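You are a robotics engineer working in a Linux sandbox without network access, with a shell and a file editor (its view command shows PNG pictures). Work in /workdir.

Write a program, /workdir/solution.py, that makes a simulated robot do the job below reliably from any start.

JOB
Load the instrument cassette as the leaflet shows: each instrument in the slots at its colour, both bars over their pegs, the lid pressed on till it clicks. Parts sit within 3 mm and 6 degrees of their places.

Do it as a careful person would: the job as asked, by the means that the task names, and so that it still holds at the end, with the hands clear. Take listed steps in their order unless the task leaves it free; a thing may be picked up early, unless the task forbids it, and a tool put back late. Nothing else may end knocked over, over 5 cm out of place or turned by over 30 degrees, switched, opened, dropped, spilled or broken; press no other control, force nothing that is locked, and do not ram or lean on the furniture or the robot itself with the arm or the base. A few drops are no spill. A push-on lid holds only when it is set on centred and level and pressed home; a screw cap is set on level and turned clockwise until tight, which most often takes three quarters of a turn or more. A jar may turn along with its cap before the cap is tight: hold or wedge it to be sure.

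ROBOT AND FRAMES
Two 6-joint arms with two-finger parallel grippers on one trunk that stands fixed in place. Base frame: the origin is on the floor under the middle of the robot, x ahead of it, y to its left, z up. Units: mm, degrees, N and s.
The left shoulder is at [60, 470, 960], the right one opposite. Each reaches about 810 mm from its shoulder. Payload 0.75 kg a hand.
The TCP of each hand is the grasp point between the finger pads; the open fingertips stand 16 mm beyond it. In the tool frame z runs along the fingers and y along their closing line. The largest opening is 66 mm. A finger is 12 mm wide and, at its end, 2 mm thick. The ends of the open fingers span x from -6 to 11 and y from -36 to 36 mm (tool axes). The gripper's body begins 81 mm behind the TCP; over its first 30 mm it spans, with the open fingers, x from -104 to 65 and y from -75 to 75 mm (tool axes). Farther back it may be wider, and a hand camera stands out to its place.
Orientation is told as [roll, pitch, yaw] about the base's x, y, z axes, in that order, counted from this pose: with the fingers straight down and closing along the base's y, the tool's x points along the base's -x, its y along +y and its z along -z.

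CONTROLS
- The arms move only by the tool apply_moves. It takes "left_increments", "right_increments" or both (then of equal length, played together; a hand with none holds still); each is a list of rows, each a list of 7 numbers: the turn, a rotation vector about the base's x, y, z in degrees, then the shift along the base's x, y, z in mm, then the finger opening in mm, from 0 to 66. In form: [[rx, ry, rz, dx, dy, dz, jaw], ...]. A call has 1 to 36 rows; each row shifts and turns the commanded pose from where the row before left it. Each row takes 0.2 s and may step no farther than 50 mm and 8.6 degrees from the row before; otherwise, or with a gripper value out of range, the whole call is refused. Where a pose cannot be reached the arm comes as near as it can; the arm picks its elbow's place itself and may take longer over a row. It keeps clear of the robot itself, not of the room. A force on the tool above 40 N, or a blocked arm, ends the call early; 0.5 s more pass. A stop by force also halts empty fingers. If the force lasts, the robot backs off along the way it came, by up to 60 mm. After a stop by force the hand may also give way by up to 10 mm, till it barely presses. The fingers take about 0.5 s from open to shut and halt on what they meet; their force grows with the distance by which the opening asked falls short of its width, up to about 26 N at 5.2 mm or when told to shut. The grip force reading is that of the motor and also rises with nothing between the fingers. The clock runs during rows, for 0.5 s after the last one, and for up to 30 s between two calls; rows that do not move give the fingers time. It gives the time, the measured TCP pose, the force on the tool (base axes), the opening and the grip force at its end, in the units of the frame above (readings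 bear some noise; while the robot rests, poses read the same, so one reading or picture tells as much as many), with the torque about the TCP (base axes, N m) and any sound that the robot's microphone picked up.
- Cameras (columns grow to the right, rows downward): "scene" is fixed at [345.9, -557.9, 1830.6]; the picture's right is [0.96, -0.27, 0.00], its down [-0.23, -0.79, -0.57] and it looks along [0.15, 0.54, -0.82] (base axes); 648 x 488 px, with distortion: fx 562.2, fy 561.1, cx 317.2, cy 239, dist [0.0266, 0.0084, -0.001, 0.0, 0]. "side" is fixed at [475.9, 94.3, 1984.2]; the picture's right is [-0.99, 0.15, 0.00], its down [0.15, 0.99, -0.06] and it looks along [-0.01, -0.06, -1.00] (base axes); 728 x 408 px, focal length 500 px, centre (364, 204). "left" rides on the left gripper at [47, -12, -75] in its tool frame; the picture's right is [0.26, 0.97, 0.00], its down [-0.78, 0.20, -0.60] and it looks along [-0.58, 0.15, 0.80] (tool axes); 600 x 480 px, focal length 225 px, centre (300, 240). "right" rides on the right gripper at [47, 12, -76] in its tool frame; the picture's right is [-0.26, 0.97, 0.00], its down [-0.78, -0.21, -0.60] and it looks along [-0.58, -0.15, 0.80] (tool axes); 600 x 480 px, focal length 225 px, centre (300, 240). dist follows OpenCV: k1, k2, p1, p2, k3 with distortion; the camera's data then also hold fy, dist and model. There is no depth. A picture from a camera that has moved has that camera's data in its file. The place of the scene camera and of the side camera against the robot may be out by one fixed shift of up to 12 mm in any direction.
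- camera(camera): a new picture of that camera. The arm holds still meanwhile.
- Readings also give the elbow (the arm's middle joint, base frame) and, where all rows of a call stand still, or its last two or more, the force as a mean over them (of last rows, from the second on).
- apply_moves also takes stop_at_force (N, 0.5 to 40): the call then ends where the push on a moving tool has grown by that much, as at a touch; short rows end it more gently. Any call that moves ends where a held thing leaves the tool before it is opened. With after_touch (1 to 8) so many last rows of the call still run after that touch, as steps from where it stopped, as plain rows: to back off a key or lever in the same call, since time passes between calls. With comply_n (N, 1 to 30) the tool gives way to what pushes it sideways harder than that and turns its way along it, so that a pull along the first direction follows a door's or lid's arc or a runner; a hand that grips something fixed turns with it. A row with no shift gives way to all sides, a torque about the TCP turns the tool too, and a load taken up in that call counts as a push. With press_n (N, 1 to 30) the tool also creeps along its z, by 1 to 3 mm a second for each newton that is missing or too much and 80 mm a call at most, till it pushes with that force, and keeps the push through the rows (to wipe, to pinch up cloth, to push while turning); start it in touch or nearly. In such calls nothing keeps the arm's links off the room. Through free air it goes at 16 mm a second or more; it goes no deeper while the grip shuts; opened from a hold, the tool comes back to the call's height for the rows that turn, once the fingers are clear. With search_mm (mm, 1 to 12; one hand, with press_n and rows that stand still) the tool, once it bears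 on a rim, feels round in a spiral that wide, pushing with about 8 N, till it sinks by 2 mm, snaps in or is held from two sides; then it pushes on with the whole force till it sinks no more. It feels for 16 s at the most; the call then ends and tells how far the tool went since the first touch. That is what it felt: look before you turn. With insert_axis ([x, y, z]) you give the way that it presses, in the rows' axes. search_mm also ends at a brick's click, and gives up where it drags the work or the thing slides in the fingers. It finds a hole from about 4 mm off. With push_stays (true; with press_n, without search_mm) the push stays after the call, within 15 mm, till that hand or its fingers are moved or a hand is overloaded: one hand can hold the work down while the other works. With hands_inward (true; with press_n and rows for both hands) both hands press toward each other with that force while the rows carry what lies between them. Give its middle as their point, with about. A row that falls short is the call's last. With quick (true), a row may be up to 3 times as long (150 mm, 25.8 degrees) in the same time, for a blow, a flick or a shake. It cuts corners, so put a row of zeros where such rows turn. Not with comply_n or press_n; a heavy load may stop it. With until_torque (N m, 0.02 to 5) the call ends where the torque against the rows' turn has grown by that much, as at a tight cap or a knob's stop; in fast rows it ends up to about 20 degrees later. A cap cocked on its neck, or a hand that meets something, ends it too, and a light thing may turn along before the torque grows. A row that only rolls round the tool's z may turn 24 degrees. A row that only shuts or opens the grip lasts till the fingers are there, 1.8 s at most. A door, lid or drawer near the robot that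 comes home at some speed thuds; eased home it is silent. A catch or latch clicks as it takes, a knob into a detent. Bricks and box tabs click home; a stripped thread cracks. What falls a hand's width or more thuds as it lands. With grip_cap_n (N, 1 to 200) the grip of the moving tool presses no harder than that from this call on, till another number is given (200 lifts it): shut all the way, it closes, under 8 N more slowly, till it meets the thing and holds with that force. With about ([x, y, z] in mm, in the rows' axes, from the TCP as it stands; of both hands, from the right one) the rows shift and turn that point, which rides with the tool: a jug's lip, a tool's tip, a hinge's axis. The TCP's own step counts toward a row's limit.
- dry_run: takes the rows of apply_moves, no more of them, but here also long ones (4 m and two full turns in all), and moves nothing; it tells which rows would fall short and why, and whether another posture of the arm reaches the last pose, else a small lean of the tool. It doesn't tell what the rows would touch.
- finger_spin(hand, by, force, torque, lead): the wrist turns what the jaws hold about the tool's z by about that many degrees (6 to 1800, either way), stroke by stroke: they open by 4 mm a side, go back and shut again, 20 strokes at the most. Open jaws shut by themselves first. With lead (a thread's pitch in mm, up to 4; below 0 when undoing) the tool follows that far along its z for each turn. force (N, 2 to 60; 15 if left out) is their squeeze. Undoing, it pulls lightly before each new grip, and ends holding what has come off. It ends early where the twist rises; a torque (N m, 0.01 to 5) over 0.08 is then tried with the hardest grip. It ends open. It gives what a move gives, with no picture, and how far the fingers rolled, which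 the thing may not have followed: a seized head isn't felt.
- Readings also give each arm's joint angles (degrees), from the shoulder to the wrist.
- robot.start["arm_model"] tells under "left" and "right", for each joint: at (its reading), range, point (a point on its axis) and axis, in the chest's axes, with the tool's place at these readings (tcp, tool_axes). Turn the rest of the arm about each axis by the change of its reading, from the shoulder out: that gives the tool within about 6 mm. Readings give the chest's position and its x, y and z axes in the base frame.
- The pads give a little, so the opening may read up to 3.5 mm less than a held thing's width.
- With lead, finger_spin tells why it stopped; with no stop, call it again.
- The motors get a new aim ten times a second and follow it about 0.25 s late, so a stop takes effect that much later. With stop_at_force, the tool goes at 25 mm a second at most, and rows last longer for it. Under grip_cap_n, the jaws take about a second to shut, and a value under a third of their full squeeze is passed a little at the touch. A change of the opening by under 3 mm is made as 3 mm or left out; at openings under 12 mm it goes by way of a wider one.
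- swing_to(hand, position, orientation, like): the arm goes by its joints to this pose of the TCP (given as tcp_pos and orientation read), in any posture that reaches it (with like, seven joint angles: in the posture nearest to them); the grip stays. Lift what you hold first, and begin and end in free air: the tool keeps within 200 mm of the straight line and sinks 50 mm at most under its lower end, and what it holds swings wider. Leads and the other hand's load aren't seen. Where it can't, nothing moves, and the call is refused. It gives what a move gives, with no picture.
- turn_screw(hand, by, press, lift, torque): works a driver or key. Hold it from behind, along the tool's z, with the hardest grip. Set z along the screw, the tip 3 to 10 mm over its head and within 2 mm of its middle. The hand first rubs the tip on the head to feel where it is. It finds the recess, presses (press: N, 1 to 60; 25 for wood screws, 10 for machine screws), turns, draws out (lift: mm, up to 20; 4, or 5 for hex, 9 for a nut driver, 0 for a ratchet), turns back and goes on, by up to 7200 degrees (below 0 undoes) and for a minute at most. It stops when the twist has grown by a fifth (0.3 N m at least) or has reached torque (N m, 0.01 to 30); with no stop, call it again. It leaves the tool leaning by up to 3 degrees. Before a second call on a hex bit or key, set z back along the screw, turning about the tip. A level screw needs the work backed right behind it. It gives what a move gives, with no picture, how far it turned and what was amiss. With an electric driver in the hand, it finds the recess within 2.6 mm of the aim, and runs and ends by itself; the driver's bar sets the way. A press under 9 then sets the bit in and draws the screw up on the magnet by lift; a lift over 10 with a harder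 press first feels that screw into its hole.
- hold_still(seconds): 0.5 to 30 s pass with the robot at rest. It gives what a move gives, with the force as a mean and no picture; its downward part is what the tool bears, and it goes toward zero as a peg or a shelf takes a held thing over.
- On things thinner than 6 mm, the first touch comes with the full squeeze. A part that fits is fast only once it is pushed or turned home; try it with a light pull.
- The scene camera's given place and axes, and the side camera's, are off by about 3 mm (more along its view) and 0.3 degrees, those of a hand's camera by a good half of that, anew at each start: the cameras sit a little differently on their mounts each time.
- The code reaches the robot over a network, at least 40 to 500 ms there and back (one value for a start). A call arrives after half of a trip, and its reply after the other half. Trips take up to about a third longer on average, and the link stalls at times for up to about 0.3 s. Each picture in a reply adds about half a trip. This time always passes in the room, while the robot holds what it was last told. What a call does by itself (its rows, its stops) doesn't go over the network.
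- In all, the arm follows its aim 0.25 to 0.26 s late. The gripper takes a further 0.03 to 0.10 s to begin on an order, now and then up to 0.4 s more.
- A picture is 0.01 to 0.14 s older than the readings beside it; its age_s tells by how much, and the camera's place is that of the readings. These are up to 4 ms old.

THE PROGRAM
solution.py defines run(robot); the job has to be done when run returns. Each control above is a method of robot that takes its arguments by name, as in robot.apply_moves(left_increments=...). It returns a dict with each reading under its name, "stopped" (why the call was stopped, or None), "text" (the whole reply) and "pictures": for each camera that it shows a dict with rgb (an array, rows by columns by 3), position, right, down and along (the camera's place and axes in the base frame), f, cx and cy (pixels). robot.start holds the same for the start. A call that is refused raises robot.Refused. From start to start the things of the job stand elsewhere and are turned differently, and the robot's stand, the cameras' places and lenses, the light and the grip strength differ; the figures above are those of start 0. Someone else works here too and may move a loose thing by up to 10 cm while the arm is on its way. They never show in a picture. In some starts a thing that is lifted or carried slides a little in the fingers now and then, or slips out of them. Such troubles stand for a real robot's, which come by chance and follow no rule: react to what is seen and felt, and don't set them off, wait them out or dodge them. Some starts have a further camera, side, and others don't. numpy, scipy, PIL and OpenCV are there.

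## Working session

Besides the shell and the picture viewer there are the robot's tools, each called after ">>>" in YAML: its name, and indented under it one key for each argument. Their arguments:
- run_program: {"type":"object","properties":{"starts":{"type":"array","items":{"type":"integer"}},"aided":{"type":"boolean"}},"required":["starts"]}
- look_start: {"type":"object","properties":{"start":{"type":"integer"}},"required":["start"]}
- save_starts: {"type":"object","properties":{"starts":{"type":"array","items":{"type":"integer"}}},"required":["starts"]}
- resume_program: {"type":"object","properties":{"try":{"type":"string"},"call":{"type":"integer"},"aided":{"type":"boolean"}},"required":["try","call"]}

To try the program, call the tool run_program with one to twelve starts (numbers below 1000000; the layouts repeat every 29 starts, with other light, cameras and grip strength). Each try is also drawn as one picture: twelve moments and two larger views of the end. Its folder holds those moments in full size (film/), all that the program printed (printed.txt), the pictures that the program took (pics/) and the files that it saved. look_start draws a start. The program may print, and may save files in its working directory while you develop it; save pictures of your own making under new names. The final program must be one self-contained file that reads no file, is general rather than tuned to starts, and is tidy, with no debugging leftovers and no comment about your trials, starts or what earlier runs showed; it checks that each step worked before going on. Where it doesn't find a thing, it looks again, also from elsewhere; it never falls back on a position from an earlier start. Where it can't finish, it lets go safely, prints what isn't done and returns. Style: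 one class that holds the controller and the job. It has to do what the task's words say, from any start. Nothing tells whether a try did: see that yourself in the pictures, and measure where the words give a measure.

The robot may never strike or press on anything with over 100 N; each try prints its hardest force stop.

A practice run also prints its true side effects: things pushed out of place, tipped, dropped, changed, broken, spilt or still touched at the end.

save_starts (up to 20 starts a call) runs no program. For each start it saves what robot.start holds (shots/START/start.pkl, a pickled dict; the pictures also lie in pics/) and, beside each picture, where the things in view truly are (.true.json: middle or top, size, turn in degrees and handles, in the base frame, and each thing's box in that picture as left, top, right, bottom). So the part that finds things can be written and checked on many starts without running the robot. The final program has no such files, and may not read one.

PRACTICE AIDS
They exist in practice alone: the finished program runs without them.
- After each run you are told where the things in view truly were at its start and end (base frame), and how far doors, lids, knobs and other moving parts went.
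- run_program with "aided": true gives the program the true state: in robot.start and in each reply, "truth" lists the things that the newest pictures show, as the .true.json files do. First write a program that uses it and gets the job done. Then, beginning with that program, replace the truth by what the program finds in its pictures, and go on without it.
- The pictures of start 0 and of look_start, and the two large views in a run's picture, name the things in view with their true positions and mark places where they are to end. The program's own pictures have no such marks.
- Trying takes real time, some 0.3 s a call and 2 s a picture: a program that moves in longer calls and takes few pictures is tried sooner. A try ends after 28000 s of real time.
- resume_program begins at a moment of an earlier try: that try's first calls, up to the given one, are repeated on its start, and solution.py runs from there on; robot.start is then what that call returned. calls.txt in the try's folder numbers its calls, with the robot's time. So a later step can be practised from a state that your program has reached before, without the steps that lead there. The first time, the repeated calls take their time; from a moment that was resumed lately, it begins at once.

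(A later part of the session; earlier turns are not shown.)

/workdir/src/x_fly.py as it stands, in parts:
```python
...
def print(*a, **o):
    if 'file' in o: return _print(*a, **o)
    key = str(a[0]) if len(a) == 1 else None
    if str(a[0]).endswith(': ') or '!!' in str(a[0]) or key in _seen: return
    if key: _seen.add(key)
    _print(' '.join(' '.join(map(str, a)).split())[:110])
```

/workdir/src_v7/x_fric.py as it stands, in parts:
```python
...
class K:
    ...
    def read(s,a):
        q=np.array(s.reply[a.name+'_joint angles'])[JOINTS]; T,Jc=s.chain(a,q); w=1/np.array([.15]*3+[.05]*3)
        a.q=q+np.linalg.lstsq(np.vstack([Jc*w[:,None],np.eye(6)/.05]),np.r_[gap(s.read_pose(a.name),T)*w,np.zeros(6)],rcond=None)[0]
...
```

```bash
cd /workdir && sed -n 861,1140p solution.py
```

```text
    def posture(head, lean, roll=0.0):
        """Fingers leaning toward the heading with the camera on top, rolled about that heading."""
        return turn(z=head) @ turn(x=roll) @ turn(y=-lean) @ turn(z=180) @ FINGERS_DOWN

    def vantage(self, arm, point, distance, head, lean=28.0, row=215.0):
        """A reachable pose that shows the point in that row of the picture, as steeply as may be."""
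        picture = self.robot.start["pictures"][arm.name]
        sight = unit([0.0, (row - picture["cy"]) / picture["f"], 1.0]) * distance
        outward = unit((point - carry(arm.base, arm.points[1]))[:2])
        for extra, turned in product(range(0, 60, 4), (0, 25, -25)):
            goal = turn(outward[1] * extra, -outward[0] * extra) @ self.posture(head + turned, lean)
            goal[:3, 3] = point - carry(goal @ arm.mount, sight)
            if self.solve(arm, goal, spare=8) is not None:
                return goal
        return None

    def look(self, arm):
        """A picture from the hand, used first to keep the calibration and the cassette's pose up to date."""
        view, lid = self.snap(arm.name), self.parts[-1]
        lying = lid.pose is not None and self.other(arm).load is not lid
        covered = arm.load is lid or (lying and self.over_cassette(lid.pose))
        view.shows_floor = not covered and self.sight_floor(arm, view)
        return view

    def look_from_above(self, arm, point, distance, row, lean=28.0):
        """Go over the point and look at it; None if the arm can't."""
        goal = self.vantage(arm, point, distance, heading(self.tool(arm)[:, 0]) if arm.load else arm.head, lean, row)
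        if goal is None:
            return None
        self.take_over(arm)
        self.travel(arm, goal, None if arm.load else 66)
        return self.look(arm)

    def park(self, arm):
        """Take the arm out of the way, ahead of its shoulder."""
        shoulder = arm.points[1]
        goal = arm.base @ shift(shoulder[0] + 290, 0.9 * shoulder[1], shoulder[2] + 170)
        self.travel(arm, goal @ self.posture(-np.sign(shoulder[1]) * 90, 15))
        arm.parked = True

    def find_cassette(self):
        """Scan the table for the row of tags and make the cassette's frame the common one."""
        arm = self.left
        for x, y in [(470, 70), (400, 70), (560, 70), (470, 250), (470, -110)]:
            goal = self.vantage(arm, carry(arm.base, (x, y, arm.points[1][2] - 50)), 330, arm.head, row=130)
            if goal is None:
                continue
            self.travel(arm, goal)
            found = self.find_tags(self.snap(arm.name))
            if found is not None:
                for each in self.arms.values():
                    each.base = inverse(found[0]) @ each.base
                self.slots = {colour: (k - 2.5) * SLOT_PITCH for k, colour in enumerate(found[1])}
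                return
        raise RuntimeError("the cassette wasn't found")

    def study_floor(self, arm):
        """Look at the cassette's floor from several sides to calibrate the arm."""
        for turned, lean, distance in [(0, 28, 270), (45, 28, 200), (20, 45, 170), (-20, 20, 170), (0, 25, 140)]:
            goal = self.vantage(arm, np.zeros(3), distance, arm.head + turned, lean)
            if goal is not None:
                self.travel(arm, goal)
                self.look(arm)
        if len(arm.sightings) < 2:
            raise RuntimeError("the %s hand couldn't see the cassette's floor" % arm.name)

    def find_cassette_again(self, arm):
        """Look at the cassette's floor from above, and from farther off if it isn't there."""
        for distance, x, y in [(220, 0, 0), (300, -40, 0), (260, 0, 80), (260, 0, -80), (260, 80, 0), (260, -80, 0)]:
            view = self.look_from_above(arm, carry(self.cassette, (x, y, 0)), distance, row=130)
            if view is not None and view.shows_floor:
                return
        raise RuntimeError("the cassette's floor can't be seen")

    def survey(self, wanted):
        """Look round the board, nearest places first and then from closer by, until all wanted parts are seen."""
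        places, rises = [carry(self.cassette, (x, y, 10)) for x, y in LOOKOUTS], (0,)
        if wanted[0].pose is not None:
            self.searches += 1
            last, rises = np.append(wanted[0].pose[:2, 3], places[0][2]), (0, -11, 13, 26)
            places.sort(key=lambda place: length(place - last))
            places.insert(0, last + carry(turn(z=110 * self.searches), (25, 0, 0)))
        for (distance, row), place in product([(280, 165), (200, 120)], places):
            arm = self.left if carry(inverse(self.cassette), place)[1] > -140 else self.right
            view = self.look_from_above(arm, place, distance, row)
            if view is not None:
                wanted = [part for part in wanted
                          if not self.spot([view], part, shift(*place) @ self.bearing(part), 240, rises)]
            if not wanted:
                return
        raise RuntimeError("not found: " + ", ".join(part.name for part in wanted))

    def bearing(self, part):
        """The way that the part pointed when last seen, or else the way that it is to point."""
        return turn(z=heading((self.cassette @ part.home if part.pose is None else part.pose)[:, 0]))

    def other(self, arm):
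        return self.right if arm is self.left else self.left

    def take_over(self, arm):
        """Leave the board to this arm."""
        if not self.other(arm).parked:
            self.park(self.other(arm))

    # ---------------------------------------------------------------- keeping clear

    def hand_points(self, *jaws, heel=True):
        """Points of the blades at these openings, and of the rest of the hand at the first of them."""
        blade = np.vstack([filled(BLADE, (3, 4, 24)), SPINE] + [HEEL] * heel)
        blades = np.vstack([blade + (0, jaw / 2, 0) for jaw in jaws])
        knuckle = KNUCKLE + (0, jaws[0] / 2, 0)
        return np.vstack([blades, blades * (1, -1, 1)]), np.vstack([knuckle, knuckle * (1, -1, 1), self.body])

    def obstacles(self, skipped):
        """Boxes (pose, half sizes) that stand on the board, but for what is gripped of the skipped part.

        Parts of its own kind count as a little taller, lest two be taken at once.
        """
        boxes = [(shift(), RIM * (1, 1, 0))]
        for side in (1, -1):
            boxes += [(shift(x=side * (RIM[0] - 1.5)), (1.5, RIM[1], RIM[2])),
                      (shift(y=side * (RIM[1] - 1.5)), (RIM[0], 1.5, RIM[2])),
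                      (shift(x=side * COMB_X), (4, PEG_Y + 4, COMB_TOP)),
                      (shift(side * COMB_X, PEG_Y), (2.5, 2.5, PEG_TOP + 2)),
                      (shift(side * COMB_X, -PEG_Y), (2.5, 2.5, PEG_TOP + 2))]
        boxes = [(self.cassette @ pose, half) for pose, half in boxes] + self.supports
        for part in self.parts:
            if part.pose is not None and part is not skipped:
                alike = skipped is not None and part.kind == skipped.kind
                boxes.append((part.pose, part.half + (0, 0, 1.5 * alike)))
                if part.kind == "lid":
                    boxes.append((part.pose @ PLATE, RIM * (1, 1, 0)))
        return boxes

    def clearance(self, tool, jaws, part, pose, heel=True):
        """How far the hand is above everything at these openings, when at the part that lies at this pose."""
        fingers, body = (carry(tool, points) for points in self.hand_points(*jaws, heel=heel))
        ground = min(BOARD, carry(pose, part.hull)[:, 2].min())
        points = np.vstack([fingers, body - (0, 0, 5)])
        margins = np.repeat([1.5, 7.0], [len(fingers), len(body)])[:, None]
        least = points[:, 2].min() - ground
        for box, half in self.obstacles(part) + [(pose @ PLATE, RIM * (1, 1, 0))] * (part.kind == "lid"):
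            local = carry(inverse(box), points)
            over = np.all(np.abs(local[:, :2]) < margins + half[:2], 1)
            if over.any():
                least = min(least, local[over, 2].min() - half[2])
        return least

    def raised(self, arm, tool, margin=14.0):
        """The pose lifted until hand and load are above everything."""
        points = list(self.hand_points(arm.jaw))
        if arm.load is not None:
            points.append(carry(arm.held, arm.load.hull))
            if arm.load.kind == "lid":
                points.append(carry(arm.held @ PLATE, block(-RIM * (1, 1, 0) - (0, 0, TAB_DEPTH), RIM * (1, 1, 0))))
        top = max(box[2, 3] + half[2] for box, half in self.obstacles(arm.load))
        return self.lifted(arm, tool, max(0.0, top + margin - carry(tool, np.vstack(points))[:, 2].min()))

    def lifted(self, arm, tool, rise):
        """The pose so much higher, and drawn in toward the shoulder if the arm's reach needs it."""
        tool = shift(z=rise) @ tool
        inward = unit(carry(arm.base, arm.points[1])[:2] - tool[:2, 3])
        for step in range(0, 150, 2):
            if self.solve(arm, shift(*inward * step) @ tool, spare=1) is not None:
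                return shift(*inward * step) @ tool
        return tool

    def travel(self, arm, goal, jaw=None):
        """Rise clear of everything, set the fingers and go to the goal; by the joints if the way is long."""
        arm.parked = False
        clear = self.raised(arm, self.tool(arm))
        if arm.aim is not None and clear[2, 3] > self.tool(arm)[2, 3] + 2:
            self.move(arm, clear)
        arm.jaw = float(jaw or arm.jaw)
        goal = self.raised(arm, goal)
        q = self.solve(arm, goal)
        if q is None:
            raise RuntimeError("a pose is out of the %s arm's reach" % arm.name)
        if arm.aim is None:
            self.swing(arm, q)
            return
        if np.abs(q - arm.q).max() > (150 if arm.load else 70) or self.solve(arm, goal, arm.q) is None:
            margin = 150 if arm.load else 70
            self.move(arm, self.raised(arm, self.tool(arm), margin), stride=36)
            high = self.solve(arm, self.raised(arm, goal, margin), q)
            self.swing(arm, q if high is None else high)
        self.move(arm, goal, stride=36)

    # ---------------------------------------------------------------- choosing a grip

    @staticmethod
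    def tipped(part):
        """Whether the part is a bar that lies on its side."""
        return part.kind == "bar" and part.pose[2, 1] > 0.85

    @staticmethod
    def squared(part, held, across):
        """The part's pose in the hand once the fingers have closed on it along its axis across."""
        if part.kind == "instrument":
            square = np.cross(held[:3, 0], unit(held[:3, 0] * (1, 0, 1)))
        else:
            square = np.cross(held[:3, across], (0, np.sign(held[1, across]), 0))
        square *= np.degrees(np.arcsin(length(square))) / max(length(square), 1e-9)
        held = shift(*PAD) @ turn(*square) @ shift(*-PAD) @ held
        if part.kind == "bar" and across == 1:
            held = held @ shift(z=part.half[1] * np.sin(np.radians(abs(square @ held[:3, 0]))))
        held[1, 3] = 0.0
        return held

    def new_grip(self, part, side, offset, lean, roll, skew, depth):
        """The tool in the part's frame, and the part in the hand."""
        tool = turn(z=side) @ shift(offset) @ self.posture(skew, lean, roll) @ shift(*-PAD)
        tool = shift(z=-depth - carry(tool, BLADE[:2])[:, 2].min()) @ tool
        across = 0 if side % 180 else 1
        if self.tipped(part):
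            tool, across = turn(x=-90) @ tool, 2
        return SimpleNamespace(tool=tool, held=self.squared(part, inverse(tool), across), across=across, offset=offset,
                               width=2 * part.half[across], jaw=None, extra=0.15 * (abs(roll) + abs(skew)))

    def reaches(self, arm, tool):
        """Joint readings for the pose if the arm can come down to it from above, or None."""
        q = self.solve(arm, shift(z=20) @ tool, spare=3)
        return None if q is None else self.solve(arm, tool, q, spare=3)

    def goals(self, arm, part):
        """Where to put the part, each with a cost: its place, or else a stop from which to take it anew.

        A bar stops across a corner of the rim; if it lies on its side, leaning so that it settles flat.
        The lid stops askew on the rim, for the left hand to take it on from the right one.
        """
        home = self.cassette @ part.home
        if part.kind == "instrument":
            return [(abs(roll), home @ turn(x=roll)) for roll in (0, 10, -10, 20, -20)]
        goals, stops = [(0, home), (0, home @ turn(z=180))], []
        if part.kind == "bar":
            stops = [(25, self.cassette @ turn(z=corner) @ shift(60, 0, RIM[2] + part.half[2]) @ turn(z=angle))
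                     for corner in (45, 135, 225, 315) for angle in (90, -90)]
            if self.tipped(part):
                goals = []
                stops = [(cost, stop @ shift(z=2) @ turn(x=roll)) for cost, stop in stops for roll in (38, 142)]
        elif arm is self.right:
            outward = heading(home[:3, 3] - carry(arm.base, arm.points[1]))
            for short, quarter, skew in product((15, 35, 55, 70), (0, 90, 180, 270), (15, -15)):
                angle = outward + quarter + skew
                turns = wrapped(angle - heading(part.pose[:, 0])), wrapped(angle - heading(home[:, 0]), 180)
                stops.append((10 + short / 8 + abs(turns[0]) / 30 + abs(turns[1]) / 10,
                              shift(*home[:3, 3] + carry(turn(z=outward), (-short, 0, 5))) @ turn(z=angle)))
        return goals + [(cost, stop) for cost, stop in stops if length((stop - part.pose)[:3, 3]) > 40]

    def plan(self, part):
        """The arm, grip and goal that cost least of those within reach and clear of everything, if any.

        A narrow opening costs more, and most if a finger's heel may brush the rim or its tip a neighbour.
        """
        options = []
        for arm in self.arms.values():
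            outward = part.pose[:3, 3] - carry(arm.base, arm.points[1])
            if length(outward) > 850:
                continue
            for side, offset, lean, roll, skew, depth in product(
                    (0, 180, 90, 270) if part.kind == "lid" else (0, 180), GRIP_OFFSETS[part.kind],
                    (30, 22, 36, 41, 45, 12), (0, -6, 6, -13, 13, -20, 20), (0, -8, 8, -16, 16, -24, 24),
                    TIP_DEPTHS[part.kind]):
                facing = np.cos(np.radians(side + heading(part.pose[:, 0]) - heading(outward)))
                cost = (6 * (arm is self.right) + (side % 180 != 0) * (12 + 4 * abs(skew)) + 40 * (facing < -0.2)
                        + 0.25 * abs(offset - GRIP_OFFSETS[part.kind][0]) + 0.3 * abs(lean - 30)
                        + (roll ** 2 + skew ** 2) / 25 + 0.2 * abs(roll) + 0.4 * abs(skew) - 4 * depth
                        + 6 * part.missed.count((arm.name, offset)))
                options.append((cost, arm, (side, offset, lean, roll, skew, depth)))
        best = np.inf, (None, None, None)
        for cost, arm, option in sorted(options, key=lambda option: option[0]):
            if cost >= best[0]:
                break
            grip = self.new_grip(part, *option)
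            tool = part.pose @ grip.tool
            first = self.reaches(arm, tool)
            if first is None:
                continue
            for slack, heel, least, risk in OPENINGS:
                grip.jaw = min(grip.width + grip.extra + slack, 66.0)
```

```bash
cd /workdir && sed -n 1141,1430p solution.py
```

```text
                if (cost + risk < best[0]
                        and self.clearance(tool, (grip.jaw, grip.width), part, part.pose, heel) > least):
                    break
            else:
                continue
            for detour, goal in self.goals(arm, part):
                tool = shift(z=DROP[part.kind]) @ goal @ inverse(grip.held)
                last = self.reaches(arm, tool) if cost + risk + detour < best[0] else None
                if (last is not None and abs(last[5] - first[5]) < 150
                        and self.clearance(tool, (grip.width + 4,), part, goal) > 0.5):
                    best = cost + risk + detour, (arm, grip, inverse(self.cassette) @ goal)
        return best[1]

    # ---------------------------------------------------------------- handling

    def still_there(self, arm, part, within, leeway):
        """Look at the part again. False if it isn't where the grip was planned."""
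        before = part.pose
        if not self.spot([self.look(arm)], part, before, 30, rolls=ROLLS[part.kind]):
            self.survey([part])
            self.judge(part)
            return False
        step = gap(part.pose, before) / leeway
        return length(step[:2]) < within and abs(step[2]) < 2 * within and length(step[3:]) < 6

    def grasp(self, arm, part, grip, leeway):
        """Take hold of the part. False if it turned out to lie elsewhere; leeway scales how far off that is."""
        self.take_over(arm)
        self.travel(arm, part.pose @ grip.tool, min(grip.jaw + 8, 66))
        if not self.still_there(arm, part, 6, leeway):
            return False
        rise = part.half[2] + TIP_DEPTHS[part.kind][0] + 4
        self.move(arm, self.above(arm, part.pose @ grip.tool, rise))
        if not self.still_there(arm, part, 3, leeway):
            return False
        self.set_jaw(arm, grip.jaw, rest=1)
        goal, points = part.pose @ grip.tool, PAD + np.outer((20, -20), inverse(grip.tool)[:3, 0])
        for _ in range(3):
            self.settle(arm, self.above(arm, goal, rise), points, 1.0, 3.0)
            if self.lower(arm, goal, points) < 4:
                self.settle(arm, goal, points, 1.5, 6.0, tries=2)
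                if self.lower(arm, goal, points) < 2.5 and self.settle(arm, goal, points, 2.8, 9.0, tries=0):
                    self.set_jaw(arm, 0)
                    break
        if arm.jaw or not grip.width - 4.5 < arm.width < 1.1 * grip.width + grip.extra:
            part.missed.append((arm.name, grip.offset))
            raise RuntimeError("the fingers didn't get hold of it")
        return True

    def slide(self, arm, part):
        """Push the gripped instrument along its slots to its place."""
        goal = shift(*-self.misplacement(part)[0] * self.cassette[:3, 0]) @ self.tool(arm)
        self.move(arm, goal, stride=4)
        self.settle(arm, goal, carry(inverse(goal) @ self.cassette @ part.home, ENDS * COMB_X), 1.0, 3.0)

    def lift(self, arm, part, grip):
        arm.load, arm.held = part, self.squared(part, inverse(self.tool(arm)) @ part.pose, grip.across)
        arm.source = self.lifted(arm, self.tool(arm), 14)
        self.move(arm, arm.source, stride=8)

    def check_load(self, arm):
        """See how the load sits in the hand; tells whether the cassette was seen too."""
        view = self.look(arm)
        if arm.width < 5 or not self.spot_in_hand(arm, view):
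            raise RuntimeError("it isn't in the hand as it should be")
        return view.shows_floor

    def insert(self, arm, goal):
        """Lower the load to the goal (in the cassette's frame); where it lands on something, try again."""
        part, kind = arm.load, arm.load.kind
        closing = kind == "lid" and length((goal - part.home)[:3, 3]) < 1

        def target(rise=0.0, along=0.0):
            return self.cassette @ shift(z=rise) @ goal @ shift(along) @ inverse(arm.held)

        self.travel(arm, target())
        if not self.check_load(arm) and kind != "lid":
            self.find_cassette_again(arm)
            self.travel(arm, target())
        self.move(arm, self.raised(arm, target(), 8))
        for attempt, along in enumerate(NUDGES[kind]):
            if closing and attempt == 2:
                self.find_cassette_again(self.other(arm))
                self.take_over(arm)
                self.travel(arm, target())
            self.move(arm, self.above(arm, target(0, along), HOVER[kind] + 2))
            self.check_load(arm)
            ends = carry(arm.held, ENDS * SPAN[kind])
            self.settle(arm, self.above(arm, target(0, along), HOVER[kind]), ends, AIM[kind], 2.5, tries=12)
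            if self.lower(arm, target(DROP[kind], along), ends) < ENTERED[kind] + min(attempt, 3) / 2:
                if kind == "instrument":
                    self.settle(arm, target(DROP[kind]), ends, 1.1, 5.0, tries=3)
                if not closing or self.press(arm):
                    return

    def let_go(self, arm):
        """Open the fingers just enough, draw them back if one lies under the load, and rise."""
        if arm.load is not None:
            arm.load.pose, arm.load = self.tool(arm) @ arm.held, None
        self.set_jaw(arm, min(max(arm.width + 7, arm.jaw), 66))
        if abs(self.tool(arm)[2, 1]) > 0.4:
            self.move(arm, self.lifted(arm, self.tool(arm) @ shift(z=-20), 0), stride=8)
        self.hoist(arm, 15)
        self.move(arm, self.raised(arm, self.tool(arm)), stride=14)

    def slide_cassette(self, place):
        """Take the cassette by its wall and slide it to the place."""
        arm = self.left
        tool = self.cassette @ shift(0, RIM[1] - 1.5, RIM[2] - 8) @ self.posture(0, 30) @ shift(*-PAD)
        self.take_over(arm)
        self.travel(arm, tool, 20)
        self.move(arm, tool, stride=10)
        self.set_jaw(arm, 0)
        tool = shift(*place - self.cassette[:3, 3]) @ self.tool(arm)
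        for _ in range(2):
            self.move(arm, tool, stride=6)
        self.let_go(arm)
        self.find_cassette_again(arm)

    def draw_in(self, part):
        """Set the fingertips lightly on the part and draw it a little toward the cassette's middle."""
        for arm, lean, roll, skew in product(self.arms.values(), (25, 40, 55), (0, 15, -15), range(0, 360, 45)):
            tool = part.pose @ self.new_grip(part, 0, 0, lean, roll, skew, -part.half[2]).tool
            if self.reaches(arm, tool) is not None and self.clearance(tool, (1,), part, part.pose) > 2:
                break
        else:
            raise RuntimeError("there is no way to get at it")
        self.take_over(arm)
        self.travel(arm, tool, 1)
        self.move(arm, self.above(arm, tool, 12))
        self.settle(arm, self.above(arm, tool, 12), [PAD], 1.0, 3.0)
        self.lower(arm, shift(z=-6) @ tool, [PAD])
        self.move(arm, shift(*22 * unit((self.cassette - part.pose)[:2, 3]), -3) @ self.tool(arm), stride=5)
        self.let_go(arm)
        self.inspect(arm, [part])

    def make_room(self, part):
        """Free a part that can't be gripped: slide the cassette away if it lies just outside, or else draw it in."""
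        points = carry(inverse(self.cassette) @ part.pose, part.hull)
        spot = min(points, key=lambda point: np.abs(point[:2]).max())
        place = carry(self.cassette @ turn(z=90 * round(heading(spot) / 90)), (-15, 0, 0))
        part.missed.clear()
        if self.over_cassette(part.pose) or np.max(np.abs(spot[:2]) - RIM[:2]) > 60 or length(place) > 38:
            self.draw_in(part)
        else:
            self.slide_cassette(place)

    def set_back(self, arm):
        """Lower the load to where it was taken from."""
        self.take_over(arm)
        self.travel(arm, arm.source)
        self.move(arm, self.lifted(arm, arm.source, 0))
        self.lower(arm, shift(z=-13) @ arm.source, [PAD])

    def recover(self):
        """Free the hands after a mishap."""
        for arm in self.arms.values():
            if arm.aim is None or (arm.parked and arm.load is None):
                continue
            self.send(arm, [], rest=3)
            try:
                if arm.load is not None and arm.width > 5 and not self.clicked:
                    self.set_back(arm)
            finally:
                self.let_go(arm)

    # ---------------------------------------------------------------- the job

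    def misplacement(self, part):
        """How far the part lies from its place: along its length, across it and upward."""
        return carry(inverse(self.cassette @ part.home), part.pose[:3, 3])

    def seated(self, part):
        """Whether an instrument or a bar lies down in line with its place, though perhaps shifted lengthwise."""
        along, across, height = self.misplacement(part)
        straight = askew(part.pose, self.cassette @ part.home) < 3
        return straight and abs(along) < 40 and abs(across) < 2.2 and -6 < height < 2.5

    def in_place(self, part):
        *aside, height = self.misplacement(part)
        if part.kind == "lid":
            return self.clicked and length(aside) < 6 and height < 3
        return self.seated(part) and length(aside) < 2.2

    def judge(self, part):
        """Note whether the part lies in its place; if it seems not to, a closer look from both sides decides."""
        if part.kind != "lid" and not self.in_place(part):
            near = shift(*part.pose[:2, 3], self.cassette[2, 3] + 15) @ self.bearing(part)
            views = [self.look_from_above(self.left, carry(near, (0, side, 0)), 95 + part.half[0], 125, lean=12)
                     for side in (35, -35)]
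            if all(views):
                self.spot(views, part, near, 50, (0, -12, 12, -24, 24), ROLLS[part.kind])
        part.done = self.in_place(part)

    def inspect(self, arm, parts):
        """Look at the parts from above and judge them."""
        middle = np.mean([part.pose[:3, 3] for part in parts], 0)
        view = self.look_from_above(arm, middle, 190, row=125) or self.look(arm)
        for part in parts:
            if not self.spot([view], part, part.pose, 30):
                part.done = False
                self.survey([part])
            self.judge(part)

    def load(self, part):
        """Bring the part to its place, and again if a look shows that it didn't get there."""
        upset = False
        for attempt in range(14):
            try:
                if upset:
                    self.recover()
                    self.survey([part])
                    self.judge(part)
                    upset = False
                if part.done or self.clicked:
                    return
                arm, grip, goal = self.plan(part)
                if arm is None or (len(part.missed) > 1 and self.over_cassette(part.pose)):
                    self.make_room(part)
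                elif self.grasp(arm, part, grip, leeway=1 + attempt // 5):
                    if part.kind == "instrument" and self.seated(part):
                        self.slide(arm, part)
                    else:
                        self.lift(arm, part, grip)
                        self.insert(arm, goal)
                    self.let_go(arm)
                    self.inspect(arm, [part])
            except (RuntimeError, self.robot.Refused) as trouble:
                print("%s: %s" % (part.name, trouble))
                upset = True
        if not part.done:
            raise RuntimeError("giving up on the " + part.name)

    def prepare(self):
        """Find the cassette, calibrate both arms on it and find all parts."""
        self.park(self.right)
        self.find_cassette()
        for part in self.parts[:6]:
            part.home = shift(0, self.slots[part.colour], SLOT_Z)
        for part, side in zip(self.parts[6:8], (-1, 1)):
            part.home = shift(side * COMB_X, 0, BAR_Z) @ turn(z=-90)
        self.parts[-1].home = shift(z=LID_Z) @ inverse(PLATE)
        for arm in (self.right, self.left):
            self.take_over(arm)
            self.study_floor(arm)
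        self.survey(self.parts)
        for part in self.parts[:-1]:
            x, top = SUPPORTS[part.kind]
            self.supports += [(part.pose @ shift(side * x), (4, 16.5, top)) for side in (1, -1)]

    def load_layer(self, parts):
        """Load the parts, and see that they all lie right before anything goes on top of them."""
        for _ in range(3):
            for part in parts:
                if not part.done:
                    self.load(part)
            self.inspect(self.left, parts)
            if all(part.done for part in parts):
                return
        raise RuntimeError("some parts couldn't be put in their places")

    def withdraw(self):
        """Let go of everything and take both arms out of the way."""
        for _ in range(3):
            try:
                self.recover()
                self.take_over(self.left)
                self.take_over(self.right)
                return
            except (RuntimeError, self.robot.Refused) as trouble:
                print(trouble)

    def run(self):
        try:
            self.prepare()
            self.load_layer(self.parts[:6])
            self.load_layer(self.parts[:8])
            self.load(self.parts[8])
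        except (RuntimeError, self.robot.Refused) as trouble:
            print(trouble)
        self.withdraw()
        undone = [part.name for part in self.parts if not part.done]
        print("Not in place: " + ", ".join(undone) if undone else "The cassette is loaded and closed.")


def run(robot):
    CassetteLoader(robot).run()
```

```bash
cd /workdir && awk 'length>120{print FILENAME": "FNR}' solution.py; python3 -m pyflakes solution.py 2>&1 | head; python3 - <<'E'
import re,ast
s=open('solution.py').read()
t=ast.parse(s)
names=set()
for n in ast.walk(t):
    if isinstance(n,(ast.FunctionDef,)): names.add(n.name)
for n in t.body:
    if isinstance(n,ast.Assign):
        for x in ast.walk(n.targets[0]):
            if isinstance(x,ast.Name): names.add(x.id)
for n in sorted(names):
    c=len(re.findall(r'\b'+n+r'\b',s))
    if c<2: print(n,c)
print(re.findall(r'open\(|imwrite|truth|save',s))
E
grep -n "print" solution.py; grep -iv "^$" v/new.txt | grep -i "reach\|couldn\|giving\|isn't\|Not in" | head
```

```text
python3.13: No module named pyflakes
__init__ 1
[]
1369:                print("%s: %s" % (part.name, trouble))
1411:                print(trouble)
1420:            print(trouble)
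1423:        print("Not in place: " + ", ".join(undone) if undone else "The cassette is loaded and closed.")
```

>>> run_program:
  starts: [580,581,582,583,584,585,586,587,588,589,590,591]

```text
start 580: the program ran to its end; ended at 805 s after 361 calls; force stops 0; side effects: none; picture: runs/053_start580/film.png
truly, at the start (base frame, mm): blue mirror middle [486.0, 236.0, 925.0], turned -86.0 degrees; red explorer middle [465.0, 327.0, 925.0], turned -86.0 degrees; green scaler middle [475.0, 173.0, 925.0], turned -86.0 degrees; yellow excavator middle [467.0, 297.0, 925.0], turned -86.0 degrees; purple plugger middle [473.0, 204.0, 925.0], turned -86.0 degrees; orange burnisher middle [469.0, 266.0, 925.0], turned -86.0 degrees; retaining bar middle [616.0, 249.0, 921.0], turned -86.0 degrees; retaining bar middle [629.0, 49.0, 921.0], turned -86.0 degrees; cassette lid middle [471.0, -205.0, 920.0], turned -83.0 degrees; instrument cassette middle [484.0, 46.0, 927.0], turned -86.0 degrees; instrument board middle [524.0, 37.0, 914.0], turned -86.0 degrees
truly, at the end (base frame, mm): blue mirror middle [495.0, 110.0, 926.0], turned -86.0 degrees; red explorer middle [480.0, 84.0, 926.0], turned -86.0 degrees; green scaler middle [483.0, 60.0, 926.0], turned -87.0 degrees; yellow excavator middle [483.0, 35.0, 926.0], turned -87.0 degrees; purple plugger middle [485.0, 10.0, 926.0], turned -86.0 degrees; orange burnisher middle [488.0, -15.0, 926.0], turned -86.0 degrees; retaining bar middle [449.0, 45.0, 936.0], turned -86.0 degrees; retaining bar middle [517.0, 50.0, 936.0], turned -86.0 degrees; cassette lid middle [483.0, 47.0, 953.0], turned -86.0 degrees; rumpled scrub top middle [709.0, 532.0, 944.0], its own corners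 (two of the hem, then the upper outer ends) [[724.0, 439.0, 903.0], [690.0, 541.0, 902.0], [843.0, 460.0, 912.0], [654.0, 459.0, 901.0]], the middle of its top edge [734.0, 645.0, 905.0], 12% lying open
The cassette is loaded and closed.

start 581: the program ran to its end; ended at 618 s after 333 calls; force stops 0; side effects: none; picture: runs/053_start581/film.png
truly, at the start (base frame, mm): blue mirror middle [445.0, 290.0, 925.0], turned -82.0 degrees; red explorer middle [417.0, 380.0, 925.0], turned -82.0 degrees; green scaler middle [439.0, 227.0, 925.0], turned -82.0 degrees; yellow excavator middle [421.0, 350.0, 925.0], turned -82.0 degrees; purple plugger middle [434.0, 258.0, 925.0], turned -82.0 degrees; orange burnisher middle [426.0, 319.0, 925.0], turned -82.0 degrees; retaining bar middle [573.0, 313.0, 921.0], turned -82.0 degrees; retaining bar middle [601.0, 115.0, 921.0], turned -82.0 degrees; cassette lid middle [508.0, -114.0, 922.0], turned -82.0 degrees; instrument cassette middle [457.0, 101.0, 927.0], turned -82.0 degrees; instrument board middle [498.0, 95.0, 914.0], turned -82.0 degrees
truly, at the end (base frame, mm): blue mirror middle [462.0, 165.0, 926.0], turned -81.0 degrees; red explorer middle [452.0, 138.0, 926.0], turned -82.0 degrees; green scaler middle [455.0, 113.0, 926.0], turned -82.0 degrees; yellow excavator middle [458.0, 88.0, 926.0], turned -82.0 degrees; purple plugger middle [461.0, 64.0, 926.0], turned -82.0 degrees; orange burnisher middle [466.0, 39.0, 926.0], turned -82.0 degrees; retaining bar middle [423.0, 95.0, 936.0], turned -82.0 degrees; retaining bar middle [490.0, 105.0, 936.0], turned -82.0 degrees; cassette lid middle [457.0, 100.0, 953.0], turned -82.0 degrees; rumpled scrub top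 middle [645.0, 603.0, 944.0], its own corners (two of the hem, then the upper outer ends) [[666.0, 511.0, 903.0], [624.0, 611.0, 902.0], [784.0, 542.0, 912.0], [595.0, 526.0, 901.0]], the middle of its top edge [661.0, 717.0, 905.0], 12% lying open; instrument cassette middle [457.0, 100.0, 927.0], turned -82.0 degrees; instrument board middle [498.0, 95.0, 914.0], turned -82.0 degrees
The cassette is loaded and closed.

start 582: the program ran to its end; ended at 618 s after 309 calls; force stops 0; side effects: none; picture: runs/053_start582/film.png
truly, at the start (base frame, mm): blue mirror middle [445.0, 231.0, 925.0], turned -93.0 degrees; red explorer middle [435.0, 324.0, 925.0], turned -93.0 degrees; green scaler middle [428.0, 169.0, 925.0], turned -93.0 degrees; yellow excavator middle [433.0, 293.0, 925.0], turned -93.0 degrees; purple plugger middle [429.0, 200.0, 925.0], turned -93.0 degrees; orange burnisher middle [432.0, 262.0, 925.0], turned -93.0 degrees; retaining bar middle [576.0, 229.0, 921.0], turned -93.0 degrees; retaining bar middle [566.0, 29.0, 921.0], turned -93.0 degrees; cassette lid middle [431.0, -179.0, 922.0], turned -93.0 degrees; instrument cassette middle [422.0, 43.0, 927.0], turned -93.0 degrees; instrument board middle [461.0, 29.0, 914.0], turned -93.0 degrees
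truly, at the end (base frame, mm): blue mirror middle [440.0, 104.0, 926.0], turned -93.0 degrees; red explorer middle [423.0, 81.0, 926.0], turned -93.0 degrees; green scaler middle [421.0, 56.0, 926.0], turned -93.0 degrees; yellow excavator middle [421.0, 31.0, 926.0], turned -93.0 degrees; purple plugger middle [419.0, 6.0, 926.0], turned -93.0 degrees; orange burnisher middle [419.0, -20.0, 926.0], turned -93.0 degrees; retaining bar middle [388.0, 44.0, 936.0], turned -93.0 degrees; retaining bar middle [455.0, 42.0, 936.0], turned -93.0 degrees; cassette lid middle [422.0, 43.0, 953.0], turned -93.0 degrees; folded scrub top middle [690.0, -460.0, 929.0], turned -91.0 degrees; folded scrub top middle [696.0, -456.0, 909.0], turned -94.0 degrees; rumpled scrub top middle [701.0, 500.0, 944.0], its own corners (two of the hem, then the upper outer ends) [[705.0, 406.0, 903.0], [682.0, 512.0, 902.0], [826.0, 414.0, 912.0], [638.0, 434.0, 901.0]], the middle of its top edge [738.0, 609.0, 905.0], 12% lying open; instrument cassette middle [422.0, 43.0, 927.0], turned -93.0 degrees
The cassette is loaded and closed.

start 583: the program ran to its end; ended at 670 s after 349 calls; force stops 0; side effects: none; picture: runs/053_start583/film.png
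truly, at the start (base frame, mm): blue mirror middle [510.0, 249.0, 925.0], turned -96.0 degrees; red explorer middle [505.0, 343.0, 925.0], turned -96.0 degrees; green scaler middle [489.0, 189.0, 925.0], turned -96.0 degrees; yellow excavator middle [502.0, 312.0, 925.0], turned -96.0 degrees; purple plugger middle [492.0, 220.0, 925.0], turned -96.0 degrees; orange burnisher middle [499.0, 281.0, 925.0], turned -96.0 degrees; retaining bar middle [640.0, 240.0, 921.0], turned -96.0 degrees; retaining bar middle [620.0, 41.0, 921.0], turned -96.0 degrees; cassette lid middle [475.0, -159.0, 922.0], turned -96.0 degrees; instrument cassette middle [477.0, 63.0, 927.0], turned -96.0 degrees; instrument board middle [515.0, 47.0, 914.0], turned -96.0 degrees
truly, at the end (base frame, mm): blue mirror middle [498.0, 123.0, 926.0], turned -96.0 degrees; red explorer middle [481.0, 100.0, 926.0], turned -96.0 degrees; green scaler middle [478.0, 76.0, 926.0], turned -96.0 degrees; yellow excavator middle [476.0, 50.0, 926.0], turned -96.0 degrees; purple plugger middle [472.0, 26.0, 926.0], turned -96.0 degrees; orange burnisher middle [471.0, 1.0, 926.0], turned -96.0 degrees; retaining bar middle [443.0, 67.0, 936.0], turned -96.0 degrees; retaining bar middle [510.0, 60.0, 936.0], turned -96.0 degrees; cassette lid middle [477.0, 63.0, 953.0], turned -96.0 degrees; folded scrub top middle [718.0, -454.0, 929.0], turned -94.0 degrees; folded scrub top middle [724.0, -450.0, 909.0], turned -97.0 degrees; instrument cassette middle [477.0, 63.0, 927.0], turned -96.0 degrees
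The cassette is loaded and closed.

start 584: the program ran to its end; ended at 736 s after 360 calls; force stops 0; side effects: none; picture: runs/053_start584/film.png
truly, at the start (base frame, mm): blue mirror middle [445.0, 305.0, 925.0], turned -78.0 degrees; red explorer middle [412.0, 393.0, 925.0], turned -78.0 degrees; green scaler middle [444.0, 241.0, 925.0], turned -78.0 degrees; yellow excavator middle [418.0, 362.0, 925.0], turned -78.0 degrees; purple plugger middle [437.0, 271.0, 925.0], turned -78.0 degrees; orange burnisher middle [424.0, 332.0, 925.0], turned -78.0 degrees; retaining bar middle [572.0, 336.0, 921.0], turned -78.0 degrees; retaining bar middle [613.0, 140.0, 921.0], turned -78.0 degrees; cassette lid middle [535.0, -95.0, 922.0], turned -78.0 degrees; instrument cassette middle [470.0, 117.0, 927.0], turned -78.0 degrees; instrument board middle [512.0, 114.0, 914.0], turned -78.0 degrees; rumpled scrub top middle [624.0, 630.0, 944.0], its own corners (two of the hem, then the upper outer ends) [[652.0, 540.0, 903.0], [604.0, 636.0, 902.0], [767.0, 578.0, 912.0], [580.0, 550.0, 901.0]], the middle of its top edge [633.0, 745.0, 905.0], 12% lying open
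truly, at the end (base frame, mm): blue mirror middle [471.0, 181.0, 926.0], turned -78.0 degrees; red explorer middle [463.0, 154.0, 926.0], turned -78.0 degrees; green scaler middle [468.0, 129.0, 926.0], turned -78.0 degrees; yellow excavator middle [473.0, 105.0, 926.0], turned -78.0 degrees; purple plugger middle [478.0, 80.0, 926.0], turned -78.0 degrees; orange burnisher middle [484.0, 56.0, 926.0], turned -78.0 degrees; retaining bar middle [437.0, 110.0, 936.0], turned -78.0 degrees; retaining bar middle [503.0, 124.0, 936.0], turned -78.0 degrees; cassette lid middle [470.0, 116.0, 953.0], turned -78.0 degrees; rumpled scrub top middle [624.0, 630.0, 944.0], its own corners (two of the hem, then the upper outer ends) [[652.0, 540.0, 903.0], [604.0, 636.0, 902.0], [767.0, 578.0, 912.0], [580.0, 550.0, 901.0]], the middle of its top edge [633.0, 745.0, 905.0], 12% lying open; instrument cassette middle [470.0, 116.0, 927.0], turned -78.0 degrees; instrument board middle [511.0, 114.0, 914.0], turned -78.0 degrees
The cassette is loaded and closed.

start 585: the program ran to its end; ended at 806 s after 419 calls; force stops 0; side effects: none; picture: runs/053_start585/film.png
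truly, at the start (base frame, mm): blue mirror middle [432.0, 302.0, 925.0], turned -78.0 degrees; red explorer middle [398.0, 390.0, 925.0], turned -78.0 degrees; green scaler middle [431.0, 239.0, 925.0], turned -78.0 degrees; yellow excavator middle [405.0, 360.0, 925.0], turned -78.0 degrees; purple plugger middle [425.0, 269.0, 925.0], turned -78.0 degrees; orange burnisher middle [411.0, 329.0, 925.0], turned -78.0 degrees; retaining bar middle [559.0, 334.0, 921.0], turned -78.0 degrees; retaining bar middle [602.0, 139.0, 921.0], turned -78.0 degrees; cassette lid middle [526.0, -97.0, 922.0], turned -78.0 degrees; instrument cassette middle [459.0, 115.0, 927.0], turned -78.0 degrees; instrument board middle [500.0, 112.0, 914.0], turned -78.0 degrees
truly, at the end (base frame, mm): blue mirror middle [460.0, 179.0, 926.0], turned -77.0 degrees; red explorer middle [449.0, 151.0, 926.0], turned -77.0 degrees; green scaler middle [456.0, 127.0, 926.0], turned -78.0 degrees; yellow excavator middle [460.0, 102.0, 926.0], turned -78.0 degrees; purple plugger middle [466.0, 78.0, 926.0], turned -78.0 degrees; orange burnisher middle [473.0, 54.0, 926.0], turned -78.0 degrees; retaining bar middle [425.0, 108.0, 936.0], turned -77.0 degrees; retaining bar middle [491.0, 122.0, 936.0], turned -77.0 degrees; cassette lid middle [458.0, 115.0, 953.0], turned -78.0 degrees; rumpled scrub top middle [609.0, 629.0, 944.0], its own corners (two of the hem, then the upper outer ends) [[637.0, 539.0, 903.0], [588.0, 635.0, 902.0], [752.0, 578.0, 912.0], [566.0, 549.0, 901.0]], the middle of its top edge [617.0, 744.0, 905.0], 12% lying open; instrument cassette middle [458.0, 115.0, 927.0], turned -77.0 degrees; instrument board middle [500.0, 112.0, 914.0], turned -78.0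 degrees
The cassette is loaded and closed.

start 586: the program ran to its end; ended at 703 s after 365 calls; force stops 0; side effects: none; picture: runs/053_start586/film.png
truly, at the start (base frame, mm): blue mirror middle [430.0, 292.0, 925.0], turned -80.0 degrees; red explorer middle [400.0, 381.0, 925.0], turned -80.0 degrees; green scaler middle [426.0, 228.0, 925.0], turned -80.0 degrees; yellow excavator middle [405.0, 351.0, 925.0], turned -80.0 degrees; purple plugger middle [421.0, 259.0, 925.0], turned -80.0 degrees; orange burnisher middle [410.0, 320.0, 925.0], turned -80.0 degrees; retaining bar middle [557.0, 318.0, 921.0], turned -80.0 degrees; retaining bar middle [591.0, 121.0, 921.0], turned -80.0 degrees; cassette lid middle [504.0, -111.0, 922.0], turned -80.0 degrees; instrument cassette middle [447.0, 103.0, 927.0], turned -80.0 degrees; instrument board middle [489.0, 98.0, 914.0], turned -80.0 degrees; rumpled scrub top middle [621.0, 610.0, 944.0], its own corners (two of the hem, then the upper outer ends) [[645.0, 519.0, 903.0], [601.0, 617.0, 902.0], [762.0, 553.0, 912.0], [574.0, 532.0, 901.0]], the middle of its top edge [635.0, 724.0, 905.0], 12% lying open; leaflet middle [763.0, 199.0, 1033.0], turned -82.0 degrees
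truly, at the end (base frame, mm): blue mirror middle [451.0, 168.0, 926.0], turned -80.0 degrees; red explorer middle [441.0, 140.0, 926.0], turned -80.0 degrees; green scaler middle [445.0, 116.0, 926.0], turned -80.0 degrees; yellow excavator middle [450.0, 91.0, 926.0], turned -81.0 degrees; purple plugger middle [455.0, 67.0, 926.0], turned -80.0 degrees; orange burnisher middle [459.0, 42.0, 926.0], turned -80.0 degrees; retaining bar middle [413.0, 98.0, 936.0], turned -80.0 degrees; retaining bar middle [481.0, 110.0, 936.0], turned -80.0 degrees; cassette lid middle [447.0, 104.0, 953.0], turned -80.0 degrees; rumpled scrub top middle [621.0, 610.0, 944.0], its own corners (two of the hem, then the upper outer ends) [[645.0, 519.0, 903.0], [601.0, 617.0, 902.0], [762.0, 553.0, 912.0], [574.0, 532.0, 901.0]], the middle of its top edge [635.0, 724.0, 905.0], 12% lying open; instrument cassette middle [447.0, 104.0, 927.0], turned -80.0 degrees; instrument board middle [489.0, 99.0, 914.0], turned -80.0 degrees
The cassette is loaded and closed.

start 587: the program ran to its end; ended at 711 s after 320 calls; force stops 0; side effects: none; picture: runs/053_start587/film.png
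truly, at the start (base frame, mm): blue mirror middle [469.0, 217.0, 925.0], turned -86.0 degrees; red explorer middle [447.0, 308.0, 925.0], turned -86.0 degrees; green scaler middle [458.0, 154.0, 925.0], turned -86.0 degrees; yellow excavator middle [449.0, 278.0, 925.0], turned -86.0 degrees; purple plugger middle [456.0, 185.0, 925.0], turned -86.0 degrees; orange burnisher middle [452.0, 247.0, 925.0], turned -86.0 degrees; retaining bar middle [598.0, 231.0, 921.0], turned -86.0 degrees; retaining bar middle [613.0, 31.0, 921.0], turned -86.0 degrees; cassette lid middle [504.0, -191.0, 922.0], turned -86.0 degrees; instrument cassette middle [468.0, 28.0, 927.0], turned -86.0 degrees; instrument board middle [509.0, 19.0, 914.0], turned -86.0 degrees
truly, at the end (base frame, mm): blue mirror middle [478.0, 92.0, 926.0], turned -86.0 degrees; red explorer middle [464.0, 65.0, 926.0], turned -86.0 degrees; green scaler middle [466.0, 41.0, 926.0], turned -86.0 degrees; yellow excavator middle [468.0, 16.0, 926.0], turned -86.0 degrees; purple plugger middle [471.0, -9.0, 926.0], turned -86.0 degrees; orange burnisher middle [473.0, -35.0, 926.0], turned -86.0 degrees; retaining bar middle [434.0, 25.0, 936.0], turned -86.0 degrees; retaining bar middle [501.0, 31.0, 936.0], turned -86.0 degrees; cassette lid middle [468.0, 28.0, 953.0], turned -86.0 degrees; rumpled scrub top middle [690.0, 515.0, 944.0], its own corners (two of the hem, then the upper outer ends) [[705.0, 422.0, 903.0], [670.0, 524.0, 902.0], [824.0, 445.0, 912.0], [635.0, 442.0, 901.0]], the middle of its top edge [714.0, 628.0, 905.0], 12% lying open
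The cassette is loaded and closed.

start 588: the program ran to its end; ended at 710 s after 358 calls; force stops 0; side effects: none; picture: runs/053_start588/film.png
truly, at the start (base frame, mm): blue mirror middle [464.0, 300.0, 925.0], turned -75.0 degrees; red explorer middle [426.0, 387.0, 925.0], turned -75.0 degrees; green scaler middle [466.0, 237.0, 925.0], turned -75.0 degrees; yellow excavator middle [434.0, 357.0, 925.0], turned -75.0 degrees; purple plugger middle [458.0, 267.0, 925.0], turned -75.0 degrees; orange burnisher middle [442.0, 327.0, 925.0], turned -75.0 degrees; retaining bar middle [589.0, 338.0, 921.0], turned -75.0 degrees; retaining bar middle [640.0, 144.0, 921.0], turned -75.0 degrees; cassette lid middle [574.0, -94.0, 922.0], turned -75.0 degrees; instrument cassette middle [498.0, 114.0, 927.0], turned -75.0 degrees; instrument board middle [540.0, 113.0, 914.0], turned -75.0 degrees
truly, at the end (base frame, mm): blue mirror middle [497.0, 179.0, 926.0], turned -75.0 degrees; red explorer middle [488.0, 150.0, 926.0], turned -75.0 degrees; green scaler middle [495.0, 127.0, 926.0], turned -75.0 degrees; yellow excavator middle [499.0, 102.0, 926.0], turned -75.0 degrees; purple plugger middle [508.0, 79.0, 926.0], turned -75.0 degrees; orange burnisher middle [513.0, 54.0, 926.0], turned -75.0 degrees; retaining bar middle [465.0, 105.0, 936.0], turned -75.0 degrees; retaining bar middle [531.0, 123.0, 936.0], turned -75.0 degrees; cassette lid middle [498.0, 114.0, 953.0], turned -75.0 degrees; rumpled scrub top middle [627.0, 634.0, 944.0], its own corners (two of the hem, then the upper outer ends) [[659.0, 545.0, 903.0], [606.0, 640.0, 902.0], [772.0, 589.0, 912.0], [587.0, 552.0, 901.0]], the middle of its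 top edge [630.0, 749.0, 905.0], 12% lying open; instrument cassette middle [498.0, 114.0, 927.0], turned -75.0 degrees; instrument board middle [540.0, 113.0, 914.0], turned -75.0 degrees
The cassette is loaded and closed.

start 589: the program ran to its end; ended at 673 s after 332 calls; force stops 0; side effects: none; picture: runs/053_start589/film.png
truly, at the start (base frame, mm): blue mirror middle [467.0, 216.0, 925.0], turned -97.0 degrees; red explorer middle [463.0, 310.0, 925.0], turned -97.0 degrees; green scaler middle [445.0, 156.0, 925.0], turned -97.0 degrees; yellow excavator middle [459.0, 279.0, 925.0], turned -97.0 degrees; purple plugger middle [449.0, 187.0, 925.0], turned -97.0 degrees; orange burnisher middle [456.0, 249.0, 925.0], turned -97.0 degrees; retaining bar middle [597.0, 206.0, 921.0], turned -97.0 degrees; retaining bar middle [574.0, 7.0, 921.0], turned -97.0 degrees; cassette lid middle [426.0, -191.0, 922.0], turned -97.0 degrees; instrument cassette middle [431.0, 30.0, 927.0], turned -97.0 degrees; instrument board middle [469.0, 14.0, 914.0], turned -97.0 degrees
truly, at the end (base frame, mm): blue mirror middle [453.0, 90.0, 926.0], turned -97.0 degrees; red explorer middle [433.0, 68.0, 926.0], turned -97.0 degrees; green scaler middle [431.0, 43.0, 926.0], turned -97.0 degrees; yellow excavator middle [430.0, 18.0, 926.0], turned -97.0 degrees; purple plugger middle [426.0, -7.0, 926.0], turned -97.0 degrees; orange burnisher middle [424.0, -32.0, 926.0], turned -97.0 degrees; retaining bar middle [397.0, 34.0, 936.0], turned -96.0 degrees; retaining bar middle [464.0, 26.0, 936.0], turned -97.0 degrees; cassette lid middle [431.0, 30.0, 953.0], turned -97.0 degrees; folded scrub top middle [665.0, -490.0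, 929.0], turned -95.0 degrees; folded scrub top middle [671.0, -486.0, 909.0], turned -98.0 degrees; rumpled scrub top middle [740.0, 468.0, 944.0], its own corners (two of the hem, then the upper outer ends) [[737.0, 374.0, 903.0], [722.0, 481.0, 902.0], [859.0, 373.0, 912.0], [673.0, 406.0, 901.0]], the middle of its top edge [785.0, 574.0, 905.0], 12% lying open
The cassette is loaded and closed.

start 590: the program ran to its end; ended at 722 s after 339 calls; force stops 0; side effects: none; picture: runs/053_start590/film.png
truly, at the start (base frame, mm): blue mirror middle [497.0, 228.0, 925.0], turned -93.0 degrees; red explorer middle [488.0, 321.0, 925.0], turned -93.0 degrees; green scaler middle [479.0, 167.0, 925.0], turned -93.0 degrees; yellow excavator middle [486.0, 290.0, 925.0], turned -93.0 degrees; purple plugger middle [481.0, 198.0, 925.0], turned -93.0 degrees; orange burnisher middle [485.0, 259.0, 925.0], turned -93.0 degrees; retaining bar middle [628.0, 224.0, 921.0], turned -93.0 degrees; retaining bar middle [616.0, 24.0, 921.0], turned -93.0 degrees; cassette lid middle [478.0, -182.0, 922.0], turned -93.0 degrees; instrument cassette middle [471.0, 40.0, 927.0], turned -93.0 degrees; instrument board middle [511.0, 26.0, 914.0], turned -93.0 degrees
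truly, at the end (base frame, mm): blue mirror middle [489.0, 102.0, 926.0], turned -93.0 degrees; red explorer middle [474.0, 78.0, 926.0], turned -93.0 degrees; green scaler middle [473.0, 53.0, 926.0], turned -94.0 degrees; yellow excavator middle [470.0, 28.0, 926.0], turned -94.0 degrees; purple plugger middle [467.0, 3.0, 926.0], turned -93.0 degrees; orange burnisher middle [468.0, -22.0, 926.0], turned -94.0 degrees; retaining bar middle [438.0, 43.0, 936.0], turned -93.0 degrees; retaining bar middle [505.0, 38.0, 936.0], turned -93.0 degrees; cassette lid middle [471.0, 40.0, 953.0], turned -93.0 degrees; folded scrub top middle [733.0, -467.0, 929.0], turned -92.0 degrees; folded scrub top middle [738.0, -463.0, 909.0], turned -95.0 degrees
The cassette is loaded and closed.

start 591: the program ran to its end; ended at 831 s after 431 calls; force stops 0; side effects: none; picture: runs/053_start591/film.png
truly, at the start (base frame, mm): blue mirror middle [501.0, 320.0, 925.0], turned -83.0 degrees; red explorer middle [476.0, 411.0, 925.0], turned -83.0 degrees; green scaler middle [493.0, 257.0, 925.0], turned -83.0 degrees; yellow excavator middle [479.0, 380.0, 925.0], turned -83.0 degrees; purple plugger middle [490.0, 288.0, 925.0], turned -83.0 degrees; orange burnisher middle [483.0, 349.0, 925.0], turned -83.0 degrees; retaining bar middle [630.0, 339.0, 921.0], turned -83.0 degrees; retaining bar middle [653.0, 140.0, 921.0], turned -83.0 degrees; cassette lid middle [553.0, -86.0, 922.0], turned -83.0 degrees; instrument cassette middle [508.0, 131.0, 927.0], turned -83.0 degrees; instrument board middle [549.0, 124.0, 914.0], turned -83.0 degrees
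truly, at the end (base frame, mm): blue mirror middle [517.0, 195.0, 926.0], turned -83.0 degrees; red explorer middle [504.0, 169.0, 926.0], turned -83.0 degrees; green scaler middle [507.0, 144.0, 926.0], turned -83.0 degrees; yellow excavator middle [509.0, 119.0, 926.0], turned -83.0 degrees; purple plugger middle [512.0, 94.0, 926.0], turned -83.0 degrees; orange burnisher middle [516.0, 69.0, 926.0], turned -83.0 degrees; retaining bar middle [474.0, 127.0, 936.0], turned -83.0 degrees; retaining bar middle [542.0, 135.0, 936.0], turned -83.0 degrees; cassette lid middle [509.0, 131.0, 953.0], turned -83.0 degrees; instrument cassette middle [509.0, 131.0, 927.0], turned -83.0 degrees; instrument board middle [549.0, 124.0, 914.0], turned -83.0 degrees
first bar: the left arm was stopped: stopped in row 1 (left hand): the held thing left the tool; the commanded pose is now the measured one
first bar: the left arm was stopped: stopped in row 8 (left hand): the held thing left the tool; the commanded pose is now the measured one
The cassette is loaded and closed.
```

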